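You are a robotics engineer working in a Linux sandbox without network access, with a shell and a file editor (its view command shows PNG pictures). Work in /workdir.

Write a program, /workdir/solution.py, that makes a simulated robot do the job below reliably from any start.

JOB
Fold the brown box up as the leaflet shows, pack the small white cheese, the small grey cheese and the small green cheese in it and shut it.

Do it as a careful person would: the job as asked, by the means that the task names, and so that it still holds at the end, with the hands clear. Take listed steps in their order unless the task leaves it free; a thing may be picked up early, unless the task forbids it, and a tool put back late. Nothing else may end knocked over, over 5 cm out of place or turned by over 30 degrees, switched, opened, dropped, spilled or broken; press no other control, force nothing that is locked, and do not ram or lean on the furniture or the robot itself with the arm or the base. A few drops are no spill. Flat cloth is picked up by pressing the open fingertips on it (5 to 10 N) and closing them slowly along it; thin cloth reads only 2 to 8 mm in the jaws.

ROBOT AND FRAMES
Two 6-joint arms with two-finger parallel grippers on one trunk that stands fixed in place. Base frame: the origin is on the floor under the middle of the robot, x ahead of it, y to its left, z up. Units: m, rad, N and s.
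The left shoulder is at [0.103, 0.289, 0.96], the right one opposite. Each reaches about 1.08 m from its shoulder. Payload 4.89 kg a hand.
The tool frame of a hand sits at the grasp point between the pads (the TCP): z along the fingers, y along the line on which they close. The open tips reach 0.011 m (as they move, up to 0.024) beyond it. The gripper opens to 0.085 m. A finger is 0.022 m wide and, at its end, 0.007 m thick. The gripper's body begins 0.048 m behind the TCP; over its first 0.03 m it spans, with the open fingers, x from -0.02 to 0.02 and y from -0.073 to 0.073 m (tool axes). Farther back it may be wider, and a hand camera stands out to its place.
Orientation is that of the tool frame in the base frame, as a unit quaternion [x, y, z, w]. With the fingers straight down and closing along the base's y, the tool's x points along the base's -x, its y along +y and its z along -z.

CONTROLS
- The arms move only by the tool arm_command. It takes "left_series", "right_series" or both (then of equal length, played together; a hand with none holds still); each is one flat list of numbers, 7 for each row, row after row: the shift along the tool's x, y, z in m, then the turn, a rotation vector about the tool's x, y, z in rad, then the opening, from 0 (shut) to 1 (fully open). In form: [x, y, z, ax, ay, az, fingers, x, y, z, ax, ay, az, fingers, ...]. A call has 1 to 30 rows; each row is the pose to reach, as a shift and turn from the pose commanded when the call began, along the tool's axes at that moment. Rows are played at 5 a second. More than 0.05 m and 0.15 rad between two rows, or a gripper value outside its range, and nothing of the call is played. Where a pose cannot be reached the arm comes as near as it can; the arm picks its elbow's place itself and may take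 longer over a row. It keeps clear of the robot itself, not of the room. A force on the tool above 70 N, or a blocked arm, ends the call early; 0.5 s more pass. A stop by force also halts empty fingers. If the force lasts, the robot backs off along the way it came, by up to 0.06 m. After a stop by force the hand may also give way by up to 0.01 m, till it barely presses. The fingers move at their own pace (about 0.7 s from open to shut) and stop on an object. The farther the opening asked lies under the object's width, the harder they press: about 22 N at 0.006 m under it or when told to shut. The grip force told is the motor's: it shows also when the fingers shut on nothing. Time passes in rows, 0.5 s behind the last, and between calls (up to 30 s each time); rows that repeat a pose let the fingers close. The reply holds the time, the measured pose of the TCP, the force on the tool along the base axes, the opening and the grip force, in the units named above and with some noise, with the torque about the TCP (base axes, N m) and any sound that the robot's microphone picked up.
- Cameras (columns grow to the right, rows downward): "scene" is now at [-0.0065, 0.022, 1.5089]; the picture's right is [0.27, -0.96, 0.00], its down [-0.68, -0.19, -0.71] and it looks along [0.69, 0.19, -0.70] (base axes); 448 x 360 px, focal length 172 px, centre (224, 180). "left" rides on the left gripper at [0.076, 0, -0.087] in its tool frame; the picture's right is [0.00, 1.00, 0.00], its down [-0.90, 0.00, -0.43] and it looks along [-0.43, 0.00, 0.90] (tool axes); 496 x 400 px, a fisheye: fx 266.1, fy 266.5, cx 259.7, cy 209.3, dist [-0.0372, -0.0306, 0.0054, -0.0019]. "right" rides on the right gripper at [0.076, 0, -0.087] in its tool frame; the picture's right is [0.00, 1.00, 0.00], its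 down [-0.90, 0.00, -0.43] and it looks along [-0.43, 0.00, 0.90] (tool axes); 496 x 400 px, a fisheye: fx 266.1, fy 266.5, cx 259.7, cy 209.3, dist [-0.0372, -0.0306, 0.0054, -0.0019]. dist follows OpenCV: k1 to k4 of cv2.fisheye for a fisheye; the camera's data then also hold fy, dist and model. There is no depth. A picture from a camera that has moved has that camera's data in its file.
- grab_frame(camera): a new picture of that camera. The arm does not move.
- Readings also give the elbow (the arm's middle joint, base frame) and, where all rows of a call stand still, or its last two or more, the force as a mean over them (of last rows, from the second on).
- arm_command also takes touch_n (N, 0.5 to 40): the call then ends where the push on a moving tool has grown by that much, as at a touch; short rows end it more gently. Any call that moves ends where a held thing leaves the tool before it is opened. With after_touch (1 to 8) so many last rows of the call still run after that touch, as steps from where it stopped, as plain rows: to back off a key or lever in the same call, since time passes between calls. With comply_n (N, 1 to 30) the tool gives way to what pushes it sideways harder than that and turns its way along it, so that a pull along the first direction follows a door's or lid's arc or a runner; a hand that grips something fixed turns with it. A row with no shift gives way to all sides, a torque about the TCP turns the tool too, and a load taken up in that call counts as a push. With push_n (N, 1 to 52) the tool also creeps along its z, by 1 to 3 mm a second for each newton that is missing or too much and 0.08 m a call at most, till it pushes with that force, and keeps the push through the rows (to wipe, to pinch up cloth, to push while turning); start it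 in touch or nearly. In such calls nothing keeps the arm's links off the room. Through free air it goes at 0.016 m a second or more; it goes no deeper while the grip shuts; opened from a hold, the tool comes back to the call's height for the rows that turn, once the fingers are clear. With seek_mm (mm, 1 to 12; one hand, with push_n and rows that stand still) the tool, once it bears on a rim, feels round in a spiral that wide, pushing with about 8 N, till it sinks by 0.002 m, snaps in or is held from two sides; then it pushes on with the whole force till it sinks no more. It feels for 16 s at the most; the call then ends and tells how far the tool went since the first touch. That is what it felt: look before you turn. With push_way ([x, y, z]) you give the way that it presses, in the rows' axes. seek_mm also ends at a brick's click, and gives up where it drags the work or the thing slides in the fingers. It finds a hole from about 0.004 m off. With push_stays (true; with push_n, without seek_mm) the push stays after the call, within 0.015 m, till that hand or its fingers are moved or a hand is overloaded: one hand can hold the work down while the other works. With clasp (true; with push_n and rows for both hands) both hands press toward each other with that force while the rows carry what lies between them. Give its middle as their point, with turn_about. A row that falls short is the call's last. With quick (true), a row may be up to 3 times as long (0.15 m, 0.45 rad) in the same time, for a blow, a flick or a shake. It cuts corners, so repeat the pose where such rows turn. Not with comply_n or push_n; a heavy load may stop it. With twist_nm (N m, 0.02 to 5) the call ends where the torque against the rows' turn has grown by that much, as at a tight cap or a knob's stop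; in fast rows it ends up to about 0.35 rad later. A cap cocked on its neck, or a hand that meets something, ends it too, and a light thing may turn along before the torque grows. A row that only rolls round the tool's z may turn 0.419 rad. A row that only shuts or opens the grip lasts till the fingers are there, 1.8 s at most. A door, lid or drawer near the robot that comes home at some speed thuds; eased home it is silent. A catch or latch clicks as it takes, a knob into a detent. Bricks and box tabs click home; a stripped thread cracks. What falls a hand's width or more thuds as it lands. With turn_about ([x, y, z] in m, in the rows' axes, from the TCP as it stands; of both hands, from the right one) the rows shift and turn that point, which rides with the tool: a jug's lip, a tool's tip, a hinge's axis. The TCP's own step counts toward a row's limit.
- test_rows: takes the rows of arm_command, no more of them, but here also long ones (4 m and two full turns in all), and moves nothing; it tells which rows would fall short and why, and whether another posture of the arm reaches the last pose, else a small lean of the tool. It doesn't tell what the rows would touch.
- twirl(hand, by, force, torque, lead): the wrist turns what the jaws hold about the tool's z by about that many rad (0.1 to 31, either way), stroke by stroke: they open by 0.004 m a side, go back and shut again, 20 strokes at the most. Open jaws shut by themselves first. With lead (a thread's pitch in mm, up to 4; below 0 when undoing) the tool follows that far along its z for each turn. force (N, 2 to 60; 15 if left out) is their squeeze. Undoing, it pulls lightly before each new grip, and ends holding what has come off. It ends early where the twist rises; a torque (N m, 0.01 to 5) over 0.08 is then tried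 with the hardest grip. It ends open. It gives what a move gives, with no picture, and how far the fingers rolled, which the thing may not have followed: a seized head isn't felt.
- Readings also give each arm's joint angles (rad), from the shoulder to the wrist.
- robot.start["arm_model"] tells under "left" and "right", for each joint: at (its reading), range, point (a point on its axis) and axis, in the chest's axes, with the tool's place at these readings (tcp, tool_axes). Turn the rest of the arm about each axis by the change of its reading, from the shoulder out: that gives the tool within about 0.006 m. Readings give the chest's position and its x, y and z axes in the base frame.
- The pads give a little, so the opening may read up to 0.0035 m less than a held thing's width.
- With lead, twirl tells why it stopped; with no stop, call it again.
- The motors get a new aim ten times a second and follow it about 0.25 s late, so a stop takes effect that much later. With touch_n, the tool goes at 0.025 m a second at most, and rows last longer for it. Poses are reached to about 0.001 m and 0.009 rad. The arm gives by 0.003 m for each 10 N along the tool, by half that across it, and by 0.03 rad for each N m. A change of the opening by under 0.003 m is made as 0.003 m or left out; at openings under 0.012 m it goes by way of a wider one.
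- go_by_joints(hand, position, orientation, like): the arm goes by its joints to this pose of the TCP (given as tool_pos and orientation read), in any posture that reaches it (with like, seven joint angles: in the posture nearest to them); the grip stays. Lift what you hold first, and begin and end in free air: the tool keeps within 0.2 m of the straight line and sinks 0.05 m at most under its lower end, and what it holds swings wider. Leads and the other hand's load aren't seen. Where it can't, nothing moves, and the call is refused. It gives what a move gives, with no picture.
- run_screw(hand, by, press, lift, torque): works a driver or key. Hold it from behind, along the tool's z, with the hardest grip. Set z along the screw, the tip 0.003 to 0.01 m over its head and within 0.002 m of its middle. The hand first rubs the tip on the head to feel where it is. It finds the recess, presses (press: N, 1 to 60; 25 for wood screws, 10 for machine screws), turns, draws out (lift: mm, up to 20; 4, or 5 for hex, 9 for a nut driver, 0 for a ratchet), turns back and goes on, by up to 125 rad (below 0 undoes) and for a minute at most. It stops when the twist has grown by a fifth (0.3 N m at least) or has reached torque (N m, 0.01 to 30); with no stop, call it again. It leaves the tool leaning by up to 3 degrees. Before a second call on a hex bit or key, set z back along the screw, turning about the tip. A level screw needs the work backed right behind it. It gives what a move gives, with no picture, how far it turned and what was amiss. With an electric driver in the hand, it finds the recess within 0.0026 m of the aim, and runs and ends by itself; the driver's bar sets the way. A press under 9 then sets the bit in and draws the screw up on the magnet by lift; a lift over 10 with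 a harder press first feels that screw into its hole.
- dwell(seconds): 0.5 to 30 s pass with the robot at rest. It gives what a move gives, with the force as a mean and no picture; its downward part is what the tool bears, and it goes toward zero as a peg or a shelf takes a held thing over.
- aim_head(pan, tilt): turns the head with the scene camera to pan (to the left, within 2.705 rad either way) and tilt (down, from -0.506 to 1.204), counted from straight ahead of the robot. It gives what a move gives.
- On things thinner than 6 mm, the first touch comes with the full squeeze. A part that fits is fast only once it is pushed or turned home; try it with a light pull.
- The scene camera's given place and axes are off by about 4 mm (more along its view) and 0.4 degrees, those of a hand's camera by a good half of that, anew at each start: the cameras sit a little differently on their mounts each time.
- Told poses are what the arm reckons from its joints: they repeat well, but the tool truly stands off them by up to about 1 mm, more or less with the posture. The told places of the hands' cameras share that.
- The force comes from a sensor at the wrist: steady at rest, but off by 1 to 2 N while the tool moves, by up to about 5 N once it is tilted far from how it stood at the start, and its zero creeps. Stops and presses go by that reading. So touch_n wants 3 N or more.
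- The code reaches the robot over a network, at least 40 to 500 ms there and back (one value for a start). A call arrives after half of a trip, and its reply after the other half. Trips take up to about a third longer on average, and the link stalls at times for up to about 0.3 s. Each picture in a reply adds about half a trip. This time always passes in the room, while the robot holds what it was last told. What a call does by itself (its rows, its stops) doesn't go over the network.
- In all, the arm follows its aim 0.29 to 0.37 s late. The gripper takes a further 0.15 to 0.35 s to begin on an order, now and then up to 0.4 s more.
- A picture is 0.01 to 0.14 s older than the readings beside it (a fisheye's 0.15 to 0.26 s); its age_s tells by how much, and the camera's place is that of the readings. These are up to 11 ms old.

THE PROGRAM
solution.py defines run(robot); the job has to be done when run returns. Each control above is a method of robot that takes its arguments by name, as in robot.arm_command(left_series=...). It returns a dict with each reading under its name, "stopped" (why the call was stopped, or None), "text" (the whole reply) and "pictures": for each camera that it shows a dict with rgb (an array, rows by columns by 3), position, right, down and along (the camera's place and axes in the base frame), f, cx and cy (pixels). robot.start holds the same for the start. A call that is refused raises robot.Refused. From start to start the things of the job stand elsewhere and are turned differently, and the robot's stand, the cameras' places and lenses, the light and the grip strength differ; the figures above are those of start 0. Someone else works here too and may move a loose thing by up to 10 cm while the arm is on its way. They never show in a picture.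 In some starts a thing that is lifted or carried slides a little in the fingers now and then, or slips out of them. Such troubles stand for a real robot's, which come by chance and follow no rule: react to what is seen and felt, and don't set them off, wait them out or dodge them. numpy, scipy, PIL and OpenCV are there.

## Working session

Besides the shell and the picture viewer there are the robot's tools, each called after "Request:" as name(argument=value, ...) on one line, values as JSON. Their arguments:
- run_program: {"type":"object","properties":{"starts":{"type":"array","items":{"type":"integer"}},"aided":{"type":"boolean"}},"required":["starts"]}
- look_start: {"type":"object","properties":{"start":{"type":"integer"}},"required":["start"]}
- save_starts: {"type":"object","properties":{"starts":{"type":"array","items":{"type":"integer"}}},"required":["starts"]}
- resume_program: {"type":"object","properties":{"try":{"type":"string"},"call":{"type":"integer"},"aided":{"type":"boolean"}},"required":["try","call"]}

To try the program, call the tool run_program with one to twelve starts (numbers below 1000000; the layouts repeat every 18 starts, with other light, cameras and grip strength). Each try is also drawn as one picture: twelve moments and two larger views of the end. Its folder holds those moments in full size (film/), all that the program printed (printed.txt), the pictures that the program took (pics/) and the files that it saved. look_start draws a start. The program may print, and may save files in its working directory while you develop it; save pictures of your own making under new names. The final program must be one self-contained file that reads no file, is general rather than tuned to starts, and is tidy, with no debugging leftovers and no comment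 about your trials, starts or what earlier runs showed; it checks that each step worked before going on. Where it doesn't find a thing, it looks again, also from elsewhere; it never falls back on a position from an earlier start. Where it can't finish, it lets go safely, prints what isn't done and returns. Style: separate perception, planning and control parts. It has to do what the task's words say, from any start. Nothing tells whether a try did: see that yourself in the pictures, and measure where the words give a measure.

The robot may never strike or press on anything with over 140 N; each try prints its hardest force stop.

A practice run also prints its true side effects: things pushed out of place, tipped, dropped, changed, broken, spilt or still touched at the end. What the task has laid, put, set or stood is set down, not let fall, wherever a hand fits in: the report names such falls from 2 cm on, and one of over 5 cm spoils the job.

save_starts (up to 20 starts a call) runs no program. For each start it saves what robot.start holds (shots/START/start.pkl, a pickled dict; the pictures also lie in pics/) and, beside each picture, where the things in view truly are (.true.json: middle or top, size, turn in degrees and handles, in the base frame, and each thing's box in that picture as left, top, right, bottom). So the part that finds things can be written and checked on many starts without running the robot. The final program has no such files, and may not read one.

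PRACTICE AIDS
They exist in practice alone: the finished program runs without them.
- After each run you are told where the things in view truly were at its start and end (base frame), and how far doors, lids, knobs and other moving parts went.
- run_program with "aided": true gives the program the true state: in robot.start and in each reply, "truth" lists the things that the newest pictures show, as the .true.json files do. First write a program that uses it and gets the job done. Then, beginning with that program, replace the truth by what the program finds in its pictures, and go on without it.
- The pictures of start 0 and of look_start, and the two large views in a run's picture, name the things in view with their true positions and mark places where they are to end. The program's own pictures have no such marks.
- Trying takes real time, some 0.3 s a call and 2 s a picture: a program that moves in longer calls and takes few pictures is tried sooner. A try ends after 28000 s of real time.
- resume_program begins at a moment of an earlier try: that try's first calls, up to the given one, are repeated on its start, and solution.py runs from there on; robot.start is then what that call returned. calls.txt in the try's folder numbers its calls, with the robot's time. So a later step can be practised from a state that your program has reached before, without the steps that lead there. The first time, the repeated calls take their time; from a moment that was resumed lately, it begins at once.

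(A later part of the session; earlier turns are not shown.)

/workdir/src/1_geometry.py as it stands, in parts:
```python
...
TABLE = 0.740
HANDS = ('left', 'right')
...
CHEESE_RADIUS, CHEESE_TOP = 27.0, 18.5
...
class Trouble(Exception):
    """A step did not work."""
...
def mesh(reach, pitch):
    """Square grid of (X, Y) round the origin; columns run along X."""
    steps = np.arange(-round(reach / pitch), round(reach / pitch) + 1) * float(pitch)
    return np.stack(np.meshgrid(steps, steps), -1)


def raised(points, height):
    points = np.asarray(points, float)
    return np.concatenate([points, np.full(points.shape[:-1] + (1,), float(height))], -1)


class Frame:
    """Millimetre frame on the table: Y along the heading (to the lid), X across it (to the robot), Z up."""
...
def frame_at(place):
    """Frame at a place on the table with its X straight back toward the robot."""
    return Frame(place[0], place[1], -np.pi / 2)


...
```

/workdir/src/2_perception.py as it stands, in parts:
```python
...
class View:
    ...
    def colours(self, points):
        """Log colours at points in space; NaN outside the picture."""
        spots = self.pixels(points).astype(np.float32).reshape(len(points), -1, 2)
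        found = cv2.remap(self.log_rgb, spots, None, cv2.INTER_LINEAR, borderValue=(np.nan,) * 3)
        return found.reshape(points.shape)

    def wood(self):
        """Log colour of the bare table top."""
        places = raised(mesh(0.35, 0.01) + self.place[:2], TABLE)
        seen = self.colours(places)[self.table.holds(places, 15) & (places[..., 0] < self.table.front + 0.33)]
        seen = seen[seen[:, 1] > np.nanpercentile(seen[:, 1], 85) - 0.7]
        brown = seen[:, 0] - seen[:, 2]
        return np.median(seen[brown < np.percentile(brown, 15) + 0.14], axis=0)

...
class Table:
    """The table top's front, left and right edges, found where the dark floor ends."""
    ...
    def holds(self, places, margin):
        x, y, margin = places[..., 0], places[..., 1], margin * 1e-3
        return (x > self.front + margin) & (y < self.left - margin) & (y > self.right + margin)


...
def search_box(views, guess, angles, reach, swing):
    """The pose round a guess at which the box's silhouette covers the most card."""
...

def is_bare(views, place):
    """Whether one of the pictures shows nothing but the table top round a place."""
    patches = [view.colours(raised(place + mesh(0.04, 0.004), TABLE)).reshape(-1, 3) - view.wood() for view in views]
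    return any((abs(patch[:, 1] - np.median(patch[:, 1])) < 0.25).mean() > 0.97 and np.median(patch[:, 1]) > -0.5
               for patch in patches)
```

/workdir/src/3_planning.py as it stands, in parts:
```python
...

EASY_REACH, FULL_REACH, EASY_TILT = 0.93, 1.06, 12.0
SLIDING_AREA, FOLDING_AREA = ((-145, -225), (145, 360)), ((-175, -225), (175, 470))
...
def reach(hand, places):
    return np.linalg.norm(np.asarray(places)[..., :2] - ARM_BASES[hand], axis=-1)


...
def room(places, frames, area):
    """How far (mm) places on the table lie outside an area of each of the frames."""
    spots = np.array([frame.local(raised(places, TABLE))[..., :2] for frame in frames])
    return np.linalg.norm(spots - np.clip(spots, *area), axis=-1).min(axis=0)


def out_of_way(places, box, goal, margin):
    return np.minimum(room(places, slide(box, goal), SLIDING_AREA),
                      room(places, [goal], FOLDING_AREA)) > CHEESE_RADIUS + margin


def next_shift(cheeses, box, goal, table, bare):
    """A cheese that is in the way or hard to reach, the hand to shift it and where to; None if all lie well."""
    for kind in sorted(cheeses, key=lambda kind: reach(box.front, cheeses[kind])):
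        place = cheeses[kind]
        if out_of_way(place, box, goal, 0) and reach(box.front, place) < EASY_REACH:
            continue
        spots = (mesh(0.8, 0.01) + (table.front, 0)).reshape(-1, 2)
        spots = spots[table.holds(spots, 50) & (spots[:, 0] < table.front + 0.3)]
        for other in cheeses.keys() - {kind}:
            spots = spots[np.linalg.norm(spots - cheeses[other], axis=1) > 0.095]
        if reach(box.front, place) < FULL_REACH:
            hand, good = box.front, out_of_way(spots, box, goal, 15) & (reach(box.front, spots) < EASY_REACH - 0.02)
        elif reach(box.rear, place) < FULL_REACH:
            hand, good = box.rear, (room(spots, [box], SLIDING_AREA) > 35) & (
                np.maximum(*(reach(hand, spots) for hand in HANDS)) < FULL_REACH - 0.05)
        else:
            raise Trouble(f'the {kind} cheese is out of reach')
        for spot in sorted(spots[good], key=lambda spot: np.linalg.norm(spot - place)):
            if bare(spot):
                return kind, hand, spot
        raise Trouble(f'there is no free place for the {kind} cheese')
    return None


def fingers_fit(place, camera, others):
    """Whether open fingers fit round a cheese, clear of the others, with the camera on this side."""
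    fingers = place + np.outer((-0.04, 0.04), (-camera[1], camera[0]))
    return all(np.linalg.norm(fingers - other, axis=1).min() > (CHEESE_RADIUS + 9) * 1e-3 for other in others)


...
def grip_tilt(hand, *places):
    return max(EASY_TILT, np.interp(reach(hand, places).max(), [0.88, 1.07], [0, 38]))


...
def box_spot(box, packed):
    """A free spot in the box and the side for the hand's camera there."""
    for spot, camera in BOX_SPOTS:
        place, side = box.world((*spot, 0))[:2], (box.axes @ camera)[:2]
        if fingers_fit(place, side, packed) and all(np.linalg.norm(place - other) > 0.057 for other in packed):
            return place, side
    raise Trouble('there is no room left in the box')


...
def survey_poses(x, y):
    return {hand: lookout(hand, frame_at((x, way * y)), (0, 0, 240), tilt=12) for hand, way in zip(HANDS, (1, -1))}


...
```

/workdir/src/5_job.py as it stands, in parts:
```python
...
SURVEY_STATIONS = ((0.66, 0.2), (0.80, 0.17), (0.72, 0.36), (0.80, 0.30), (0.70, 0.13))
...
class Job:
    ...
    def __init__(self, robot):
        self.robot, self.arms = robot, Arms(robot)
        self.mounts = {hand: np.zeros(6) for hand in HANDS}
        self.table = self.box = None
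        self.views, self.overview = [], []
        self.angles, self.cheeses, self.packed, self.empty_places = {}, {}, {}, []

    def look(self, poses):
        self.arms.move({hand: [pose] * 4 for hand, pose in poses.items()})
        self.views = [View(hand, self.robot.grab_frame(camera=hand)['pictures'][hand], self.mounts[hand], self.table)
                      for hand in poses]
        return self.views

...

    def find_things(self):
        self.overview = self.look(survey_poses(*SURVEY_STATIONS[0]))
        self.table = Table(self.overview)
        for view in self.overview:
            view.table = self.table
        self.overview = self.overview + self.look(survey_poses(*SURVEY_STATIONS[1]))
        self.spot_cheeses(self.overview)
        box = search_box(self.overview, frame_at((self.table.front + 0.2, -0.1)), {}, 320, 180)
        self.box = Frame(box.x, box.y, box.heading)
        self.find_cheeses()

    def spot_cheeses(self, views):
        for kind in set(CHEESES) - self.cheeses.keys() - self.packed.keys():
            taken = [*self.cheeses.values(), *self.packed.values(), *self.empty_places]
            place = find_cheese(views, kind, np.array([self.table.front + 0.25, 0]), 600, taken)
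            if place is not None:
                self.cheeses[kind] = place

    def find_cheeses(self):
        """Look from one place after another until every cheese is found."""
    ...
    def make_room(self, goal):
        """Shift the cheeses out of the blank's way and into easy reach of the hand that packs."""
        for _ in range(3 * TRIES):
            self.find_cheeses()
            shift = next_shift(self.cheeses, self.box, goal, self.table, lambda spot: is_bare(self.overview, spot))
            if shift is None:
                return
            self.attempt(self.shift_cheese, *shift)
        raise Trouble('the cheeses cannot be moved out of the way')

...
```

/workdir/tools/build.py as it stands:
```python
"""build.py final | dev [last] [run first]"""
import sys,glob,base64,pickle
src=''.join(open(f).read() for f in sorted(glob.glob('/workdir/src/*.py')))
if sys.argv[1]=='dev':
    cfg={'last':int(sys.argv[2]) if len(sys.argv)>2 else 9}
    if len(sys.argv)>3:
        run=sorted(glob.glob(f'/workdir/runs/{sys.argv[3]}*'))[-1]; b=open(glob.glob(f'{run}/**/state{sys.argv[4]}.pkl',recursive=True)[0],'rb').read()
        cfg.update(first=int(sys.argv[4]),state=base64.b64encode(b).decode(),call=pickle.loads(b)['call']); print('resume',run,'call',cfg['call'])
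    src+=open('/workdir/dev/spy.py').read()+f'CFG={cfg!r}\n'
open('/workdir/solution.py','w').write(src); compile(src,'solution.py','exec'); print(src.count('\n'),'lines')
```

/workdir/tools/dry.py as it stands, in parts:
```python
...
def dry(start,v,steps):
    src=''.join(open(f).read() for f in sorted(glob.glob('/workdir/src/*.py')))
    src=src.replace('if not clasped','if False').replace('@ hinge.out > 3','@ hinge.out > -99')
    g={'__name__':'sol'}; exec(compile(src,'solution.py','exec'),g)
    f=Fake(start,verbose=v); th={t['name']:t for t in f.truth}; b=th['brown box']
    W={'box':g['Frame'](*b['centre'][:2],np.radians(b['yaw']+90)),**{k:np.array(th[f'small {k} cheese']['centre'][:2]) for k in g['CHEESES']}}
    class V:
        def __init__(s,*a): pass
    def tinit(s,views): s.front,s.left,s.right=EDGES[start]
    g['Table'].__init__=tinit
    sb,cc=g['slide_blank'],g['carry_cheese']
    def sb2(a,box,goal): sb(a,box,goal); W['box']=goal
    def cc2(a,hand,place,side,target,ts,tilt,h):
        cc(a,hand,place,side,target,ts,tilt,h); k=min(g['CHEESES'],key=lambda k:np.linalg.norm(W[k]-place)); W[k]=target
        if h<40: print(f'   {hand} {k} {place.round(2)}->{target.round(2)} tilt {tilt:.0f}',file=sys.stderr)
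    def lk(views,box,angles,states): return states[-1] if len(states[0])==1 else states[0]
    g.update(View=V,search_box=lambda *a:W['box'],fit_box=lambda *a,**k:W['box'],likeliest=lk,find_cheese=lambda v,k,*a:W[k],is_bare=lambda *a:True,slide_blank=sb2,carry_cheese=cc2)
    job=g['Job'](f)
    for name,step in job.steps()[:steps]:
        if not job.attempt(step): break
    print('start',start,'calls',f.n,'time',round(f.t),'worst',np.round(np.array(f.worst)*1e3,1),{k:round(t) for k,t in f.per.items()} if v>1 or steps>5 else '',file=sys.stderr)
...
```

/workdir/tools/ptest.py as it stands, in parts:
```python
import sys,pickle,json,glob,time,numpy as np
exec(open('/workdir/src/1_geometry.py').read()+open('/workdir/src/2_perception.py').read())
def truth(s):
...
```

```bash
cd /workdir && python3 - <<'E'
s=open('src/2_perception.py').read()
s=s[:s.index('def is_bare')]+'''def covered_places(views):
    """The places on the table, 10 mm apart, that none of the pictures shows as bare wood."""
    table = views[0].table
    places = raised(mesh(0.8, 0.01) + (table.front, 0), TABLE)
    bare = np.zeros(places.shape[:2], bool)
    for view in views:
        red, green, blue = np.moveaxis(view.colours(places) - view.wood(), -1, 0)
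        bare |= (abs(green + 0.1) < 0.4) & (abs(red - blue) < 0.13) & (abs(2 * green - red - blue) < 0.13)
    covered = cv2.morphologyEx((~bare).astype(np.uint8), cv2.MORPH_OPEN, np.ones((3, 3))) > 0
    return places[covered & table.holds(places, 20)][:, :2]


'''
open('src/2_perception.py','w').write(s)
s=open('src/3_planning.py').read()
a=s.index('def next_shift'); b=s.index('def fingers_fit')
s=s[:a]+'''def apart(places, others, distance):
    """Which of the places lie farther than a distance from all the others."""
    others = np.reshape(list(others), (-1, 2))
    return (np.linalg.norm(places[:, None] - others, axis=-1) > distance).all(axis=1)


def next_shift(cheeses, box, goal, table, clutter):
    """A cheese that is in the way or hard to reach, the hand to shift it and where to; None if all lie well."""
    for kind in sorted(cheeses, key=lambda kind: reach(box.front, cheeses[kind])):
        place = cheeses[kind]
        if out_of_way(place, box, goal, 0) and reach(box.front, place) < EASY_REACH:
            continue
        hand = box.front if reach(box.front, place) < FAIR_REACH else min(HANDS, key=lambda hand: reach(hand, place))
        if reach(hand, place) > FULL_REACH:
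            raise Trouble(f'the {kind} cheese is out of reach')
        spots = (mesh(0.8, 0.01) + (table.front, 0)).reshape(-1, 2)
        spots = spots[table.holds(spots, 50) & (spots[:, 0] < table.front + 0.3) & (room(spots, [box], SLIDING_AREA) > 35)
                      & (np.maximum(reach(hand, spots), reach(box.front, spots)) < FAIR_REACH - 0.02)]
        spots = spots[apart(spots, (cheeses[other] for other in cheeses if other != kind), 0.095)
                      & apart(spots, clutter, 0.08)]
        if not len(spots):
            raise Trouble(f'there is no free place for the {kind} cheese')
        good = out_of_way(spots, box, goal, 15) & (reach(box.front, spots) < EASY_REACH - 0.02)
        return kind, hand, spots[np.argmin(np.linalg.norm(spots - place, axis=1) + 2 * ~good)]
    return None


'''+s[b:]
s=s.replace('EASY_REACH, FULL_REACH, EASY_TILT = 0.93, 1.06, 12.0','''EASY_REACH, FAIR_REACH, FULL_REACH = 0.945, 1.04, 1.06
TILTS = (EASY_REACH, 0.98, 1.003, 1.022, 1.036, 1.048, FULL_REACH), (12, 20, 25, 30, 34, 38, 42)''')
s=s.replace("    return max(EASY_TILT, np.interp(reach(hand, places).max(), [0.88, 1.07], [0, 38]))",'''    """How far a hand has to tilt toward its arm to reach all these places."""
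    return np.interp(reach(hand, places).max(), *TILTS)''')
s=s.replace("    return all(np.linalg.norm(fingers - other, axis=1).min() > (CHEESE_RADIUS + 9) * 1e-3 for other in others)","    return apart(fingers, others, (CHEESE_RADIUS + 9) * 1e-3).all()")
s=s.replace("all(np.linalg.norm(place - other) > 0.057 for other in packed)","apart(place[None], packed, 0.057)")
open('src/3_planning.py','w').write(s)
s=open('src/5_job.py').read()
a=s.index('    def find_things'); b=s.index('    def spot_cheeses')
s=s[:a]+'''    def find_things(self):
        views = self.look(survey_poses(*SURVEY_STATIONS[0]))
        self.table = Table(views)
        for view in views:
            view.table = self.table
        views = views + self.look(survey_poses(*SURVEY_STATIONS[1]))
        box = search_box(views, frame_at((self.table.front + 0.2, -0.1)), {}, 320, 180)
        self.box = Frame(box.x, box.y, box.heading)
        self.spot_cheeses(views)
        self.find_cheeses()
        covered = covered_places(views)
        self.clutter = covered[(room(covered, [self.box], SLIDING_AREA) > 10) & apart(covered, self.cheeses.values(), 0.06)]

'''+s[b:]
s=s.replace("self.views, self.overview = [], []","self.views, self.clutter = [], []")
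s=s.replace("lambda spot: is_bare(self.overview, spot))","self.clutter)")
open('src/5_job.py','w').write(s)
s=open('tools/dry.py').read()
s=s.replace("is_bare=lambda *a:True","covered_places=lambda *a:np.zeros((0,2))")
open('tools/dry.py','w').write(s)
E
python3 tools/dry.py 5,6,8,11,15 1 2; python3 tools/build.py dev 1
```

```text
1333 lines   left grey [0.74 0.11]->[0.73 0.17] tilt 12
   left green [0.94 0.  ]->[0.92 0.17] tilt 19
   left white [1.05 0.16]->[0.92 0.27] tilt 31
start 5 calls 60 time 87 worst [1.000e-01 1.703e+02 4.110e+01] 
   left green [1.05 0.08]->[0.87 0.25] tilt 37
start 6 calls 38 time 60 worst [1.000e-01 1.703e+02 2.920e+01] 
   right white [0.88 0.2 ]->[ 0.7  -0.46] tilt 31
   right grey [1.   0.02]->[ 0.93 -0.5 ] tilt 35
   left green [0.99 0.12]->[0.88 0.18] tilt 20
   right green [0.88 0.18]->[ 0.83 -0.52] tilt 28
start 8 calls 71 time 122 worst [1.000e-01 1.703e+02 3.380e+01] 
   left white [0.82 0.15]->[0.82 0.17] tilt 12
   right grey [ 0.97 -0.11]->[0.72 0.2 ] tilt 15
   right green [ 1.03 -0.02]->[0.81 0.27] tilt 38
start 11 calls 60 time 94 worst [1.000e-01 1.123e+02 2.730e+01] 
   left white [0.67 0.12]->[0.68 0.17] tilt 12
   left green [0.99 0.05]->[0.87 0.26] tilt 25
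start 15 calls 49 time 74 worst [1.000e-01 1.703e+02 5.340e+01] 
```

Request:
run_program(starts=[11,8,0], aided=true)

```text
start 11: the program ran to its end; ended at 142 s after 89 calls; force stops 0; side effects: none; picture: runs/036_start11/film.png
truly, at the start (base frame, m): brown box middle [0.754, -0.111, 0.741], turned 156.0 degrees; small white cheese middle [0.822, 0.148, 0.749], turned -12.0 degrees; brown box inside top [0.754, -0.112, 0.743], turned 156.0 degrees; small grey cheese middle [0.969, -0.112, 0.749], turned 138.0 degrees; small green cheese middle [1.026, -0.016, 0.749], turned -131.0 degrees; brown box right lid wing middle [0.577, -0.262, 0.741], turned to 0.0 degrees (shut 90.0, open 0.0); brown box right back ear middle [0.61, -0.162, 0.741], turned to 0.0 degrees (shut 90.0, open 0.0); brown box lid middle [0.67, -0.3, 0.741], turned to -0.0 degrees (shut 90.0, open 0.0); brown box back wall middle [0.711, -0.208, 0.741], turned to -0.0 degrees (shut 90.0, open 0.0); brown box right front ear middle [0.697, 0.032, 0.741], turned to -0.0 degrees (shut 90.0, open 0.0); brown box right side middle [0.653, -0.066, 0.741], turned to 0.0 degrees (shut 90.0, open 0.0); brown box lid flap middle [0.631, -0.388, 0.741], turned to 0.0 degrees (shut 90.0, open 0.0); brown box left lid wing middle [0.761, -0.344, 0.741], turned to 0.0 degrees (shut 90.0, open 0.0); brown box left back ear middle [0.813, -0.253, 0.741], turned to 0.0 degrees (shut 90.0, open 0.0); brown box inner wall middle [0.82, 0.037, 0.741], turned to 0.0 degrees (shut 90.0, open 0.0); brown box wall top middle [0.809, 0.012, 0.741], turned to -0.0 degrees (shut 90.0, open 0.0)
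truly, at the end (base frame, m): brown box middle [0.75, -0.1, 0.741], turned 180.0 degrees; small white cheese middle [0.88, 0.169, 0.749], turned -9.0 degrees; brown box inside top [0.75, -0.101, 0.743], turned 180.0 degrees; small grey cheese middle [0.779, 0.17, 0.749], turned 158.0 degrees; small green cheese middle [0.816, 0.258, 0.749], turned -112.0 degrees; brown box lid middle [0.75, -0.307, 0.742], turned to 0.0 degrees (shut 90.0, open 0.0); brown box front wall middle [0.75, 0.007, 0.742], turned to 0.0 degrees (shut 90.0, open 0.0); brown box wall top middle [0.751, 0.034, 0.742], turned to -0.0 degrees (shut 90.0, open 0.0); brown box inner wall middle [0.751, 0.062, 0.742], turned to -0.0 degrees (shut 90.0, open 0.0); brown box right lid wing middle [0.649, -0.31, 0.742], turned to 0.0 degrees (shut 90.0, open 0.0); brown box right front ear middle [0.639, 0.008, 0.742], turned to 0.0 degrees (shut 90.0, open 0.0); brown box back wall middle [0.75, -0.206, 0.741], turned to 0.0 degrees (shut 90.0, open 0.0); brown box lid flap middle [0.749, -0.403, 0.742], turned to -0.1 degrees (shut 90.0, open 0.0); brown box left lid wing middle [0.851, -0.31, 0.742], turned to 0.0 degrees (shut 90.0, open 0.0); brown box right back ear middle [0.639, -0.205, 0.742], turned to 0.0 degrees (shut 90.0, open 0.0); brown box left front ear middle [0.862, 0.007, 0.742], turned to 0.0 degrees (shut 90.0, open 0.0)
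truly, parts that move: brown box right lid wing turns from 90 (shut) to 0 (open) degrees: 0 at the start, 0 to 0 on the way, 0 at the end; brown box right back ear turns from 90 (shut) to 0 (open) degrees: 0 at the start, 0 to 0 on the way, 0 at the end; brown box lid turns from 90 (shut) to 0 (open) degrees: -0 at the start, -0 to -0 on the way, 0 at the end; brown box back wall turns from 90 (shut) to 0 (open) degrees: -0 at the start, -0 to -0 on the way, 0 at the end; brown box right front ear turns from 90 (shut) to 0 (open) degrees: -0 at the start, -0 to -0 on the way, 0 at the end; brown box right side turns from 90 (shut) to 0 (open) degrees: 0 at the start, 0 to 0.1 on the way, 0.1 at the end; brown box lid flap turns from 90 (shut) to 0 (open) degrees: 0 at the start, -0.1 to 0 on the way, -0.1 at the end; brown box left lid wing turns from 90 (shut) to 0 (open) degrees: 0 at the start, 0 to 0 on the way, 0 at the end
shift_cheese: the cheese slipped out of the jaws
shift_cheese: the cheese slipped out of the jaws
done

start 8: the program ran to its end; ended at 172 s after 89 calls; force stops 0; side effects: none; picture: runs/036_start8/film.png
truly, at the start (base frame, m): brown box middle [0.849, -0.238, 0.741], turned 13.0 degrees; small white cheese middle [0.877, 0.202, 0.749], turned -86.0 degrees; brown box inside top [0.849, -0.236, 0.743], turned 13.0 degrees; small grey cheese middle [0.998, 0.025, 0.749], turned 175.0 degrees; small green cheese middle [0.991, 0.115, 0.749], turned -33.0 degrees; brown box lid flap middle [0.779, 0.058, 0.741], turned to 0.0 degrees (shut 90.0, open 0.0); brown box left side middle [0.741, -0.263, 0.741], turned to 0.0 degrees (shut 90.0, open 0.0); brown box left back ear middle [0.717, -0.161, 0.741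], turned to 0.0 degrees (shut 90.0, open 0.0); brown box left front ear middle [0.766, -0.368, 0.741], turned to -0.0 degrees (shut 90.0, open 0.0); brown box left lid wing middle [0.702, -0.056, 0.741], turned to 0.0 degrees (shut 90.0, open 0.0); brown box lid middle [0.801, -0.036, 0.741], turned to 0.0 degrees (shut 90.0, open 0.0); brown box back wall middle [0.825, -0.134, 0.741], turned to -0.0 degrees (shut 90.0, open 0.0); brown box front wall middle [0.874, -0.341, 0.741], turned to -0.0 degrees (shut 90.0, open 0.0); brown box wall top middle [0.88, -0.368, 0.741], turned to -0.0 degrees (shut 90.0, open 0.0); brown box right lid wing middle [0.899, -0.01, 0.741], turned to 0.0 degrees (shut 90.0, open 0.0); brown box inner wall middle [0.886, -0.395, 0.741], turned to 0.0 degrees (shut 90.0, open 0.0)
truly, at the end (base frame, m): brown box middle [0.747, 0.054, 0.741], turned 0.0 degrees; small white cheese middle [0.913, -0.499, 0.749], turned -128.0 degrees; brown box inside top [0.747, 0.055, 0.743], turned 0.0 degrees; small grey cheese middle [0.813, -0.53, 0.749], turned 137.0 degrees; small green cheese middle [0.712, -0.54, 0.749], turned -78.0 degrees; brown box lid middle [0.747, 0.261, 0.742], turned to 0.0 degrees (shut 90.0, open 0.0); brown box front wall middle [0.747, -0.053, 0.742], turned to 0.1 degrees (shut 90.0, open 0.0); brown box wall top middle [0.747, -0.081, 0.742], turned to -0.0 degrees (shut 90.0, open 0.0); brown box inner wall middle [0.747, -0.108, 0.742], turned to -0.0 degrees (shut 90.0, open 0.0); brown box left lid wing middle [0.646, 0.264, 0.742], turned to 0.0 degrees (shut 90.0, open 0.0); brown box left front ear middle [0.636, -0.054, 0.742], turned to 0.0 degrees (shut 90.0, open 0.0); brown box back wall middle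 [0.747, 0.16, 0.741], turned to 0.0 degrees (shut 90.0, open 0.0); brown box lid flap middle [0.747, 0.357, 0.742], turned to -0.0 degrees (shut 90.0, open 0.0); brown box right lid wing middle [0.848, 0.264, 0.742], turned to 0.0 degrees (shut 90.0, open 0.0); brown box right front ear middle [0.858, -0.054, 0.742], turned to 0.0 degrees (shut 90.0, open 0.0); brown box left back ear middle [0.636, 0.159, 0.742], turned to 0.0 degrees (shut 90.0, open 0.0)
truly, parts that move: brown box lid flap turns from 90 (shut) to 0 (open) degrees: 0 at the start, 0 to 0 on the way, -0 at the end; brown box left side turns from 90 (shut) to 0 (open) degrees: 0 at the start, 0 to 0.1 on the way, 0.1 at the end; brown box left back ear turns from 90 (shut) to 0 (open) degrees: 0 at the start, 0 to 0 on the way, 0 at the end; brown box left front ear turns from 90 (shut) to 0 (open) degrees: -0 at the start, -0 to -0 on the way, 0 at the end; brown box left lid wing turns from 90 (shut) to 0 (open) degrees: 0 at the start, 0 to 0 on the way, 0 at the end; brown box lid turns from 90 (shut) to 0 (open) degrees: 0 at the start, 0 to 0.2 on the way, 0 at the end; brown box back wall turns from 90 (shut) to 0 (open) degrees: -0 at the start, -0 to -0 on the way, 0 at the end; brown box front wall turns from 90 (shut) to 0 (open) degrees: -0 at the start, -0 to 0.1 on the way, 0.1 at the end
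shift_cheese: the cheese slipped out of the jaws
done

start 0: the program ran to its end; ended at 229 s after 146 calls; force stops 0; side effects: none; picture: runs/036_start0/film.png
truly, at the start (base frame, m): brown box middle [0.849, 0.042, 0.741], turned 164.0 degrees; small white cheese middle [0.683, 0.216, 0.749], turned -79.0 degrees; brown box inside top [0.848, 0.04, 0.743], turned 164.0 degrees; small grey cheese middle [0.802, 0.312, 0.749], turned 140.0 degrees; small green cheese middle [0.935, 0.286, 0.749], turned -61.0 degrees; brown box right lid wing middle [0.693, -0.132, 0.741], turned to 0.0 degrees (shut 90.0, open 0.0); brown box right back ear middle [0.713, -0.029, 0.741], turned to 0.0 degrees (shut 90.0, open 0.0); brown box right side middle [0.742, 0.073, 0.741], turned to 0.0 degrees (shut 90.0, open 0.0); brown box lid middle [0.791, -0.157, 0.741], turned to 0.0 degrees (shut 90.0, open 0.0); brown box lid flap middle [0.764, -0.25, 0.741], turned to 0.0 degrees (shut 90.0, open 0.0); brown box back wall middle [0.819, -0.06, 0.741], turned to -0.0 degrees (shut 90.0, open 0.0); brown box right front ear middle [0.772, 0.176, 0.741], turned to -0.0 degrees (shut 90.0, open 0.0); brown box left lid wing middle [0.887, -0.188, 0.741], turned to 0.0 degrees (shut 90.0, open 0.0); brown box left back ear middle [0.926, -0.091, 0.741], turned to 0.0 degrees (shut 90.0, open 0.0)
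truly, at the end (base frame, m): brown box middle [0.849, 0.042, 0.741], turned 164.0 degrees; small white cheese middle [0.694, 0.279, 0.749], turned -74.0 degrees; brown box inside top [0.848, 0.04, 0.743], turned 164.0 degrees; small grey cheese middle [0.802, 0.312, 0.749], turned 140.0 degrees; small green cheese middle [0.935, 0.286, 0.749], turned -61.0 degrees; brown box right front ear middle [0.772, 0.176, 0.741], turned to -0.0 degrees (shut 90.0, open 0.0); brown box right side middle [0.742, 0.073, 0.741], turned to 0.0 degrees (shut 90.0, open 0.0); brown box inner wall middle [0.894, 0.197, 0.741], turned to 0.0 degrees (shut 90.0, open 0.0); brown box wall top middle [0.886, 0.171, 0.741], turned to -0.0 degrees (shut 90.0, open 0.0); brown box front wall middle [0.878, 0.144, 0.741], turned to -0.0 degrees (shut 90.0, open 0.0); brown box right back ear middle [0.713, -0.029, 0.741], turned to 0.0 degrees (shut 90.0, open 0.0); brown box lid flap middle [0.764, -0.25, 0.741], turned to 0.0 degrees (shut 90.0, open 0.0); brown box left front ear middle [0.985, 0.114, 0.741], turned to -0.0 degrees (shut 90.0, open 0.0); brown box right lid wing middle [0.693, -0.132, 0.741], turned to 0.0 degrees (shut 90.0, open 0.0); brown box back wall middle [0.819, -0.06, 0.741], turned to -0.0 degrees (shut 90.0, open 0.0); brown box left side middle [0.955, 0.011, 0.741], turned to 0.0 degrees (shut 90.0, open 0.0)
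truly, parts that move: brown box right lid wing turns from 90 (shut) to 0 (open) degrees: 0 at the start, 0 to 0 on the way, 0 at the end; brown box right back ear turns from 90 (shut) to 0 (open) degrees: 0 at the start, 0 to 0 on the way, 0 at the end; brown box right side turns from 90 (shut) to 0 (open) degrees: 0 at the start, 0 to 0 on the way, 0 at the end; brown box lid turns from 90 (shut) to 0 (open) degrees: 0 at the start, 0 to 0 on the way, 0 at the end; brown box lid flap turns from 90 (shut) to 0 (open) degrees: 0 at the start, 0 to 0 on the way, 0 at the end; brown box back wall turns from 90 (shut) to 0 (open) degrees: -0 at the start, -0 to -0 on the way, -0 at the end; brown box right front ear turns from 90 (shut) to 0 (open) degrees: -0 at the start, -0 to -0 on the way, -0 at the end; brown box left lid wing turns from 90 (shut) to 0 (open) degrees: 0 at the start, 0 to 0 on the way, 0 at the end
shift_cheese: the cheese slipped out of the jaws
shift_cheese: the cheese slipped out of the jaws
shift_cheese: the cheese slipped out of the jaws
shift_cheese: the cheese slipped out of the jaws
shift_cheese: the cheese slipped out of the jaws
shift_cheese: the cheese slipped out of the jaws
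shift_cheese: the cheese slipped out of the jaws
shift_cheese: the cheese slipped out of the jaws
shift_cheese: the cheese slipped out of the jaws
shift_cheese: the cheese slipped out of the jaws
shift_cheese: the cheese slipped out of the jaws
lay_out: the cheeses cannot be moved out of the way
FAILED at 1 lay the blank out
```

```bash
cd /workdir; ls runs | tail -3; ls runs/$(ls runs | tail -1)
```

```text
036_start0
036_start11
036_start8
calls.txt
film
film.png
log.txt
pics
printed.txt
shots.pkl
solution.py
state1.pkl
state2.pkl
```

```bash
cd /workdir; cut -c1-170 runs/036_start0/log.txt | head -60; ls -l --time-style=full-iso runs/036_start*/printed.txt
```

```text
== 0 find the box and the cheeses (after call 0, real 0)
#1 2.6 find_things:1046 |L(90.7 -299.6 240.8) F(-0 -0 -0) g85/0.1 |R(90.5 99.6 239.9) F(-0 -0 1) g85/0.0 |  B(-98.8 -142.0) -16.0
#4 5.6 find_things:1050 |L(-49.4 -270.0 240.6) F(0 -0 -0) g85/0.0 |R(-50.0 70.1 240.3) F(-0 -1 1) g85/0.0 |  B(-98.8 -142.0) -16.0
  CHEESE grey (0.803 0.311) true [0.802, 0.312, 0.749] err (1.1 -1.5)
  CHEESE green (0.934 0.285) true [0.935, 0.286, 0.749] err (-0.5 -1.1)
  CHEESE white (0.685 0.216) true [0.683, 0.216, 0.749] err (1.8 0.2)
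== 1 lay the blank out (after call 6, real 16)
#7 12.5 shift_cheese:1118 |R(198.5 535.3 240.2) F(-0 -0 1) g85/0.1 |  B(-0.2 -2.1) -0.2
#8 14.9 aim_at_cheese:1105 |L(204.2 -124.1 98.3) F(-0 0 0) g85/0.0 |  B(-0.2 -2.1) -0.2
  CHEESE white (0.680 0.217) true [0.683, 0.216, 0.749] err (-2.7 1.2)
#10 17.2 grip_cheese:980 |L(209.4 -123.5 30.9) F(0 0 0) g76/0.1 |  B(-0.2 -2.1) 0.0
#11 19.1 grip_cheese:981 touch_n=4 |L(209.3 -123.5 4.9) F(0 0 0) g76/0.0 |  B(-0.2 -2.1) 0.0
#12 21.1 grip_cheese:985 |L(208.2 -123.3 1.9) F(1 1 4) g58/1.0 |  B(-0.2 -2.1) 0.0
#13 23.6 grip_cheese:985 |L(208.0 -123.3 2.2) F(2 1 7) g53/10.8 |  B(-0.2 -2.1) 0.0
#14 24.8 carry_cheese:994 |L(212.0 -156.0 31.0) F(1 1 -0) g54/0.1 |  B(-0.2 -2.1) -0.2
    >> stopped in row 3 (left hand): the held thing left the tool; the commanded pose is now the measured one
#15 26.0 carry_cheese:994 |L(215.5 -188.1 30.4) F(0 1 0) g54/0.0 |  B(-0.2 -2.1) -0.2
!! shift_cheese: the cheese slipped out of the jaws
#16 27.4 withdraw:758 |L(231.2 -187.2 139.2) F(0 0 -0) g54/0.0 |  B(-0.2 -2.1) -0.2
#17 30.1 find_cheeses:1072 |L(223.8 -101.5 238.7) F(0 0 -0) g85/0.1 |R(114.5 282.0 240.1) F(0 -1 0) g85/0.0 |  B(-0.2 -2.2) 0.0
  CHEESE white (0.687 0.244) true [0.689, 0.245, 0.749] err (-2.2 -0.5)
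#20 33.1 shift_cheese:1118 |R(198.3 535.0 239.8) F(-0 -1 0) g85/0.1 |  B(-0.2 -2.1) -0.2
#21 35.4 aim_at_cheese:1105 |L(210.1 -151.9 96.8) F(0 1 0) g85/0.0 |  B(-0.2 -2.1) -0.2
  CHEESE white (0.686 0.246) true [0.689, 0.245, 0.749] err (-2.6 0.8)
#23 37.6 grip_cheese:980 |L(211.7 -153.2 29.0) F(1 0 0) g76/0.0 |  B(-0.2 -2.1) -0.2
#24 39.5 grip_cheese:981 touch_n=4 |L(211.9 -153.0 4.0) F(0 0 0) g76/0.0 |  B(-0.2 -2.1) -0.2
#25 41.4 grip_cheese:985 |L(211.1 -152.5 1.8) F(2 2 6) g58/2.4 |  B(-0.2 -2.1) -0.2
#26 42.6 carry_cheese:994 |L(215.7 -187.9 29.8) F(0 0 -0) g57/0.2 |  B(-0.2 -2.1) -0.2
!! shift_cheese: the cheese slipped out of the jaws
#27 44.1 withdraw:758 |L(232.5 -186.2 137.4) F(0 0 -1) g57/0.1 |  B(-0.2 -2.1) -0.2
#28 46.7 find_cheeses:1072 |L(224.7 -101.8 240.2) F(0 -0 -0) g85/0.1 |R(114.9 283.0 240.3) F(0 -0 0) g85/0.1 |  B(-0.2 -2.2) 0.0
  CHEESE white (0.687 0.244) true [0.689, 0.245, 0.749] err (-2.1 -0.9)
#31 49.7 shift_cheese:1118 |R(198.2 536.0 240.4) F(-0 -1 1) g85/0.1 |  B(-0.2 -2.1) -0.2
#32 52.0 aim_at_cheese:1105 |L(209.2 -151.8 97.3) F(0 0 -0) g85/0.0 |  B(-0.2 -2.1) -0.2
  CHEESE white (0.686 0.246) true [0.689, 0.245, 0.749] err (-2.6 1.1)
#34 54.2 grip_cheese:980 |L(210.4 -154.1 30.5) F(0 0 0) g76/0.1 |  B(-0.2 -2.1) -0.2
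#35 56.1 grip_cheese:981 touch_n=4 |L(210.4 -154.1 5.2) F(0 0 0) g76/0.0 |  B(-0.2 -2.1) -0.2
#36 58.2 grip_cheese:985 |L(209.1 -153.9 1.8) F(1 1 4) g58/0.8 |  B(-0.2 -2.1) -0.2
#37 60.7 grip_cheese:985 |L(209.6 -153.9 1.9) F(1 -0 6) g53/10.1 |  B(-0.2 -2.1) -0.2
#38 62.0 carry_cheese:994 |L(214.8 -186.7 31.1) F(0 0 0) g54/0.0 |  B(-0.2 -2.1) -0.2
    >> stopped in row 2 (left hand): the held thing left the tool; the commanded pose is now the measured one
#39 63.1 carry_cheese:994 |L(215.1 -188.0 30.0) F(0 0 0) g54/0.1 |  B(-0.2 -2.1) -0.2
!! shift_cheese: the cheese slipped out of the jaws
#40 64.7 withdraw:758 |L(231.7 -186.6 139.0) F(1 0 0) g54/0.1 |  B(-0.2 -2.1) -0.2
#41 67.3 find_cheeses:1072 |L(224.8 -102.3 240.0) F(0 -0 -1) g85/0.0 |R(114.8 282.4 240.1) F(-1 -1 0) g85/0.0 |  B(-0.2 -2.2) 0.0
  CHEESE white (0.687 0.244) true [0.689, 0.245, 0.749] err (-2.3 -0.9)
#44 70.4 shift_cheese:1118 |R(198.6 535.2 240.3) F(-0 -1 0) g85/0.2 |  B(-0.2 -2.1) -0.2
#45 72.7 aim_at_cheese:1105 |L(209.7 -151.2 97.4) F(-0 0 0) g85/0.2 |  B(-0.2 -2.1) -0.2
  CHEESE white (0.686 0.245) true [0.689, 0.245, 0.749] err (-2.9 0.5)
#47 74.9 grip_cheese:980 |L(210.8 -152.6 30.0) F(0 -0 0) g76/0.0 |  B(-0.2 -2.1) -0.2
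#48 76.8 grip_cheese:981 touch_n=4 |L(210.4 -152.7 4.5) F(0 0 0) g76/0.1 |  B(-0.2 -2.1) -0.2
#49 78.8 grip_cheese:985 |L(209.6 -152.8 1.8) F(1 -1 4) g58/1.8 |  B(-0.2 -2.1) -0.2
#50 80.1 carry_cheese:994 |L(214.3 -187.7 30.1) F(0 1 -0) g57/0.0 |  B(-0.2 -2.1) -0.2
!! shift_cheese: the cheese slipped out of the jaws
#51 81.6 withdraw:758 |L(231.1 -186.6 138.3) F(0 0 -0) g57/0.0 |  B(-0.2 -2.1) -0.2
#52 84.2 find_cheeses:1072 |L(224.3 -101.9 240.2) F(-0 -0 0) g85/0.0 |R(113.5 282.8 239.5) F(0 -1 1) g85/0.0 |  B(-0.2 -2.2) 0.0
  CHEESE white (0.687 0.244) true [0.689, 0.245, 0.749] err (-2.3 -1.1)
#55 87.5 shift_cheese:1118 |R(198.1 535.6 239.8) F(-0 -1 -0) g85/0.0 |  B(-0.2 -2.1) -0.2
#56 89.7 aim_at_cheese:1105 |L(210.3 -151.8 97.4) F(0 0 0) g85/0.0 |  B(-0.2 -2.1) -0.2
  CHEESE white (0.686 0.246) true [0.689, 0.245, 0.749] err (-2.6 0.6)
-rw-r--r-- 1 agent agent 621 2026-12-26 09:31:14.892300307 +0000 runs/036_start0/printed.txt
-rw-r--r-- 1 agent agent 104 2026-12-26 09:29:13.336676664 +0000 runs/036_start11/printed.txt
-rw-r--r-- 1 agent agent  55 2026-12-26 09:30:04.780679124 +0000 runs/036_start8/printed.txt
```

```bash
cd /workdir; cut -c1-170 runs/036_start11/log.txt | grep -v 'grip_cheese.*g7' | tail -92
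```

```text
== 0 find the box and the cheeses (after call 0, real 0)
#1 1.9 find_things:1046 |L(90.1 -300.3 240.0) F(1 -0 -0) g85/0.1 |R(90.3 99.6 239.9) F(-0 -1 0) g85/0.0 |  B(-4.0 10.9) -24.0
#4 4.4 find_things:1050 |L(-49.1 -269.9 239.9) F(0 -0 0) g85/0.0 |R(-49.5 69.6 240.4) F(0 -0 1) g85/0.1 |  B(-4.2 10.8) -24.0
  CHEESE grey (0.965 -0.113) true [0.969, -0.112, 0.749] err (-3.7 -1.4)
  CHEESE white (0.819 0.151) true [0.822, 0.148, 0.749] err (-3.2 3.0)
  CHEESE green (1.024 -0.011) true [1.026, -0.016, 0.749] err (-2.2 5.0)
== 1 lay the blank out (after call 6, real 14)
#7 10.8 shift_cheese:1118 |R(96.4 379.9 239.8) F(0 -1 1) g85/0.1 |  B(-1.6 -2.0) 0.0
#8 13.0 aim_at_cheese:1105 |L(45.2 -267.6 96.9) F(0 0 0) g85/0.0 |  B(-1.6 -1.9) 0.0
  CHEESE white (0.819 0.152) true [0.822, 0.148, 0.749] err (-2.9 3.8)
#12 17.7 grip_cheese:985 |L(44.0 -268.4 2.1) F(2 1 4) g58/0.9 |  B(-1.6 -1.9) 0.0
#13 19.4 grip_cheese:985 |L(43.6 -268.3 2.0) F(1 1 5) g52/1.3 |  B(-1.6 -1.9) 0.0
#14 20.7 grip_cheese:985 |L(43.6 -268.3 2.0) F(1 1 6) g52/1.2 |  B(-1.6 -1.9) 0.0
#15 22.4 grip_cheese:985 |L(43.3 -268.3 1.9) F(2 1 7) g46/1.8 |  B(-1.6 -1.9) 0.0
#16 24.1 carry_cheese:994 |L(53.4 -284.8 30.4) F(1 0 -0) g49/0.2 |  B(-1.6 -1.9) 0.0
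!! shift_cheese: the cheese slipped out of the jaws
#17 25.4 withdraw:758 |L(70.4 -283.4 138.8) F(0 0 -0) g49/0.1 |  B(-1.6 -2.0) 0.0
#18 28.0 find_cheeses:1072 |L(210.3 -247.9 239.9) F(0 -0 -1) g85/0.2 |R(49.2 117.4 239.7) F(-0 -1 0) g85/0.0 |  B(-1.4 -1.8) 0.0
  CHEESE white (0.887 0.137) true [0.896, 0.133, 0.749] err (-8.6 3.7)
#21 30.5 shift_cheese:1118 |R(96.2 380.0 240.3) F(0 -1 0) g85/0.1 |  B(-1.6 -2.0) 0.0
#22 33.2 aim_at_cheese:1105 |L(-23.8 -281.7 97.3) F(1 -1 0) g85/0.0 |  B(-1.6 -1.9) 0.0
  CHEESE white (0.893 0.137) true [0.896, 0.133, 0.749] err (-3.1 3.8)
#26 37.9 grip_cheese:985 |L(-30.1 -284.4 1.8) F(1 -1 4) g58/1.6 |  B(-1.6 -1.9) 0.0
#27 39.9 carry_cheese:994 |L(-3.0 -308.4 29.5) F(1 0 -0) g57/0.2 |  B(-1.6 -1.9) 0.0
!! shift_cheese: the cheese slipped out of the jaws
#28 41.2 withdraw:758 |L(13.1 -306.1 138.1) F(0 0 -0) g57/0.0 |  B(-1.6 -1.9) 0.0
#29 44.5 find_cheeses:1072 |L(212.3 -247.7 240.9) F(0 -0 -0) g85/0.0 |R(48.0 117.7 240.9) F(-0 -0 0) g85/0.0 |  B(-1.4 -1.8) 0.0
  CHEESE white (0.888 0.137) true [0.896, 0.133, 0.749] err (-8.2 4.3)
#32 47.0 shift_cheese:1118 |R(96.1 379.9 240.7) F(-1 -0 0) g85/0.1 |  B(-1.6 -2.0) 0.0
#33 49.8 aim_at_cheese:1105 |L(-22.5 -283.4 97.4) F(1 -0 -0) g85/0.1 |  B(-1.6 -1.9) 0.0
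  CHEESE white (0.893 0.137) true [0.896, 0.133, 0.749] err (-3.1 3.9)
#37 55.1 grip_cheese:985 |L(-28.4 -285.3 1.5) F(1 0 4) g57/0.0 |  B(-1.6 -1.9) 0.0
#38 57.2 grip_cheese:985 |L(-28.4 -285.2 1.8) F(2 0 4) g54/0.7 |  B(-1.6 -1.9) 0.0
#39 59.5 grip_cheese:985 |L(-28.5 -285.2 1.9) F(2 1 6) g53/4.5 |  B(-1.6 -1.9) 0.0
#40 60.6 carry_cheese:994 |L(0.3 -309.4 30.9) F(0 -0 -1) g53/4.6 |  B(-1.6 -1.9) 0.0
#41 61.5 carry_cheese:997 |L(0.0 -309.5 25.2) F(1 0 -0) g53/4.1 |  B(-1.6 -1.9) 0.0
#42 63.1 carry_cheese:998 touch_n=3 |L(0.0 -309.5 2.8) F(0 -0 -1) g53/4.9 |  B(-1.6 -1.9) 0.0
#43 64.8 carry_cheese:999 |L(0.6 -309.4 5.1) F(0 0 -0) g63/0.1 |  B(-1.6 -1.9) 0.0
#44 65.9 carry_cheese:1000 |L(0.6 -309.4 84.5) F(0 0 -1) g63/0.0 |  B(-1.6 -1.9) 0.0
#45 68.9 shift_cheese:1118 |L(437.2 -388.8 241.8) F(1 -0 0) g85/0.1 |  B(-1.4 -2.0) 0.0
#46 72.8 aim_at_cheese:1105 |R(-197.6 -85.4 98.6) F(0 -0 -1) g85/0.0 |  B(-1.5 -2.0) 0.0
  CHEESE grey (0.968 -0.113) true [0.969, -0.112, 0.749] err (-1.3 -0.6)
#50 78.1 grip_cheese:985 |R(-200.2 -88.0 2.5) F(-0 -0 3) g57/0.5 |  B(-1.5 -2.0) 0.0
#51 79.8 grip_cheese:985 |R(-200.2 -88.6 2.3) F(1 -0 4) g53/4.3 |  B(-1.5 -2.0) 0.0
#52 82.3 carry_cheese:994 |R(88.9 -269.8 31.6) F(-1 -0 -0) g53/4.2 |  B(-1.5 -2.0) 0.0
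#53 83.3 carry_cheese:997 |R(88.4 -270.1 25.7) F(-0 0 -1) g53/4.4 |  B(-1.5 -2.0) 0.0
#54 84.8 carry_cheese:998 touch_n=3 |R(89.3 -269.8 4.3) F(-0 -1 -0) g53/4.4 |  B(-1.5 -2.0) 0.0
#55 86.6 carry_cheese:999 |R(88.6 -270.0 6.7) F(-1 -1 0) g64/0.0 |  B(-1.5 -2.0) 0.0
#56 87.7 carry_cheese:1000 |R(88.6 -269.8 85.6) F(0 -0 -0) g64/0.1 |  B(-1.5 -2.0) 0.0
#57 88.6 shift_cheese:1118 |L(436.6 -388.6 241.6) F(0 0 0) g85/0.0 |  B(-1.5 -2.0) 0.0
#58 91.3 aim_at_cheese:1105 |R(-209.4 -205.1 102.0) F(-1 -1 -2) g85/0.1 |  B(-1.5 -2.0) 0.0
  CHEESE green (1.026 -0.015) true [1.026, -0.016, 0.749] err (-0.1 0.8)
#62 96.2 grip_cheese:985 |R(-215.0 -204.5 6.5) F(-0 -2 1) g57/0.2 |  B(-1.5 -2.0) 0.0
#63 97.9 grip_cheese:985 |R(-215.4 -204.8 6.6) F(0 -1 2) g53/4.2 |  B(-1.5 -2.0) 0.0
#64 100.4 carry_cheese:994 |R(89.9 -370.0 35.9) F(-1 -1 -2) g53/4.7 |  B(-1.6 -1.9) 0.0
#65 101.4 carry_cheese:997 |R(89.8 -370.1 29.5) F(-0 -0 -1) g53/4.7 |  B(-1.6 -1.9) 0.0
#66 103.0 carry_cheese:998 touch_n=3 |R(89.9 -369.9 7.6) F(-1 -1 -2) g53/4.4 |  B(-1.6 -1.9) 0.0
#67 104.5 carry_cheese:999 |R(90.4 -368.7 9.2) F(-1 -1 -2) g63/0.1 |  B(-1.6 -1.9) 0.0
#68 105.8 carry_cheese:1000 |R(90.2 -368.5 89.2) F(-1 -0 -2) g63/0.1 |  B(-1.6 -1.9) 0.0
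#69 109.7 locate_box:1083 |L(19.8 -119.6 215.7) F(0 0 -0) g85/0.0 |R(22.1 200.6 214.3) F(1 -1 1) g85/0.1 |  B(-1.6 -2.2) 0.0
  FIT False before B(-1.6 -2.2) 0.0 after B(-2.8 -1.2) 0.0 
#72 113.9 slide_blank:777 |L(0.1 -208.2 9.7) F(1 -0 0) g85/0.0 |R(1.7 344.0 7.9) F(-1 -1 1) g85/0.1 |  B(-2.7 -0.9) 0.0
#73 115.3 slide_blank:781 touch_n=3 |L(-0.4 -207.1 0.2) F(2 -0 0) g85/0.6 |  B(-2.7 -0.9) 0.0
#74 116.6 slide_blank:781 touch_n=3 |R(0.6 343.7 0.1) F(-1 -1 1) g85/0.0 |  B(-2.7 -0.9) 0.0
#75 117.9 slide_blank:784 |L(-0.4 -198.8 0.4) F(-0 -8 2) g85/0.5 |R(-0.3 334.6 0.5) F(0 9 4) g85/0.3 |  B(-2.7 -0.4) 0.0
#76 121.0 slide_blank:788 |L(87.3 -189.9 0.3) F(3 -8 2) g86/0.0 |R(-128.9 297.4 0.3) F(-3 8 3) g86/0.3 |  B(5.0 -9.8) 24.0
#77 122.5 slide_blank:789 |L(91.6 -197.8 90.0) F(0 0 0) g85/0.1 |R(-132.5 305.7 89.3) F(-1 -1 1) g85/0.1 |  B(5.4 -9.4) 24.0
#78 126.4 locate_box:1083 |L(19.6 -119.5 215.0) F(1 -0 -0) g85/0.1 |R(19.6 200.0 214.7) F(-0 -0 0) g85/0.0 |  B(-2.0 -0.3) 0.0
  FIT False before B(-2.0 -0.3) 0.0 after B(-1.9 0.3) -0.4 
#81 130.8 calibrate:1092 |L(-0.2 -99.8 215.4) F(0 0 -1) g85/0.0 |R(-0.1 220.2 215.0) F(-0 -1 1) g85/0.0 |  B(-2.0 0.4) -0.4
#84 137.7 calibrate:1092 |L(-0.2 -140.1 215.4) F(0 -0 -0) g85/0.0 |R(-0.4 179.9 214.0) F(-1 -0 1) g85/0.1 |  B(-1.9 0.3) -0.4
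#87 141.9 calibrate:1092 |L(19.7 -119.9 215.6) F(0 0 -1) g85/0.1 |R(19.1 200.1 214.6) F(-0 -1 1) g85/0.0 |  B(-1.9 0.3) -0.4
  FIT True before B(-1.9 0.3) -0.4 after B(0.5 -0.1) 0.3 {'left': '(-1.4 0.3 -2.8 -6.2 -1.9 4.4)', 'right': '(1.1 -0.8 -2.8 -6.0 0.8 2.0)'}
!! done 
```

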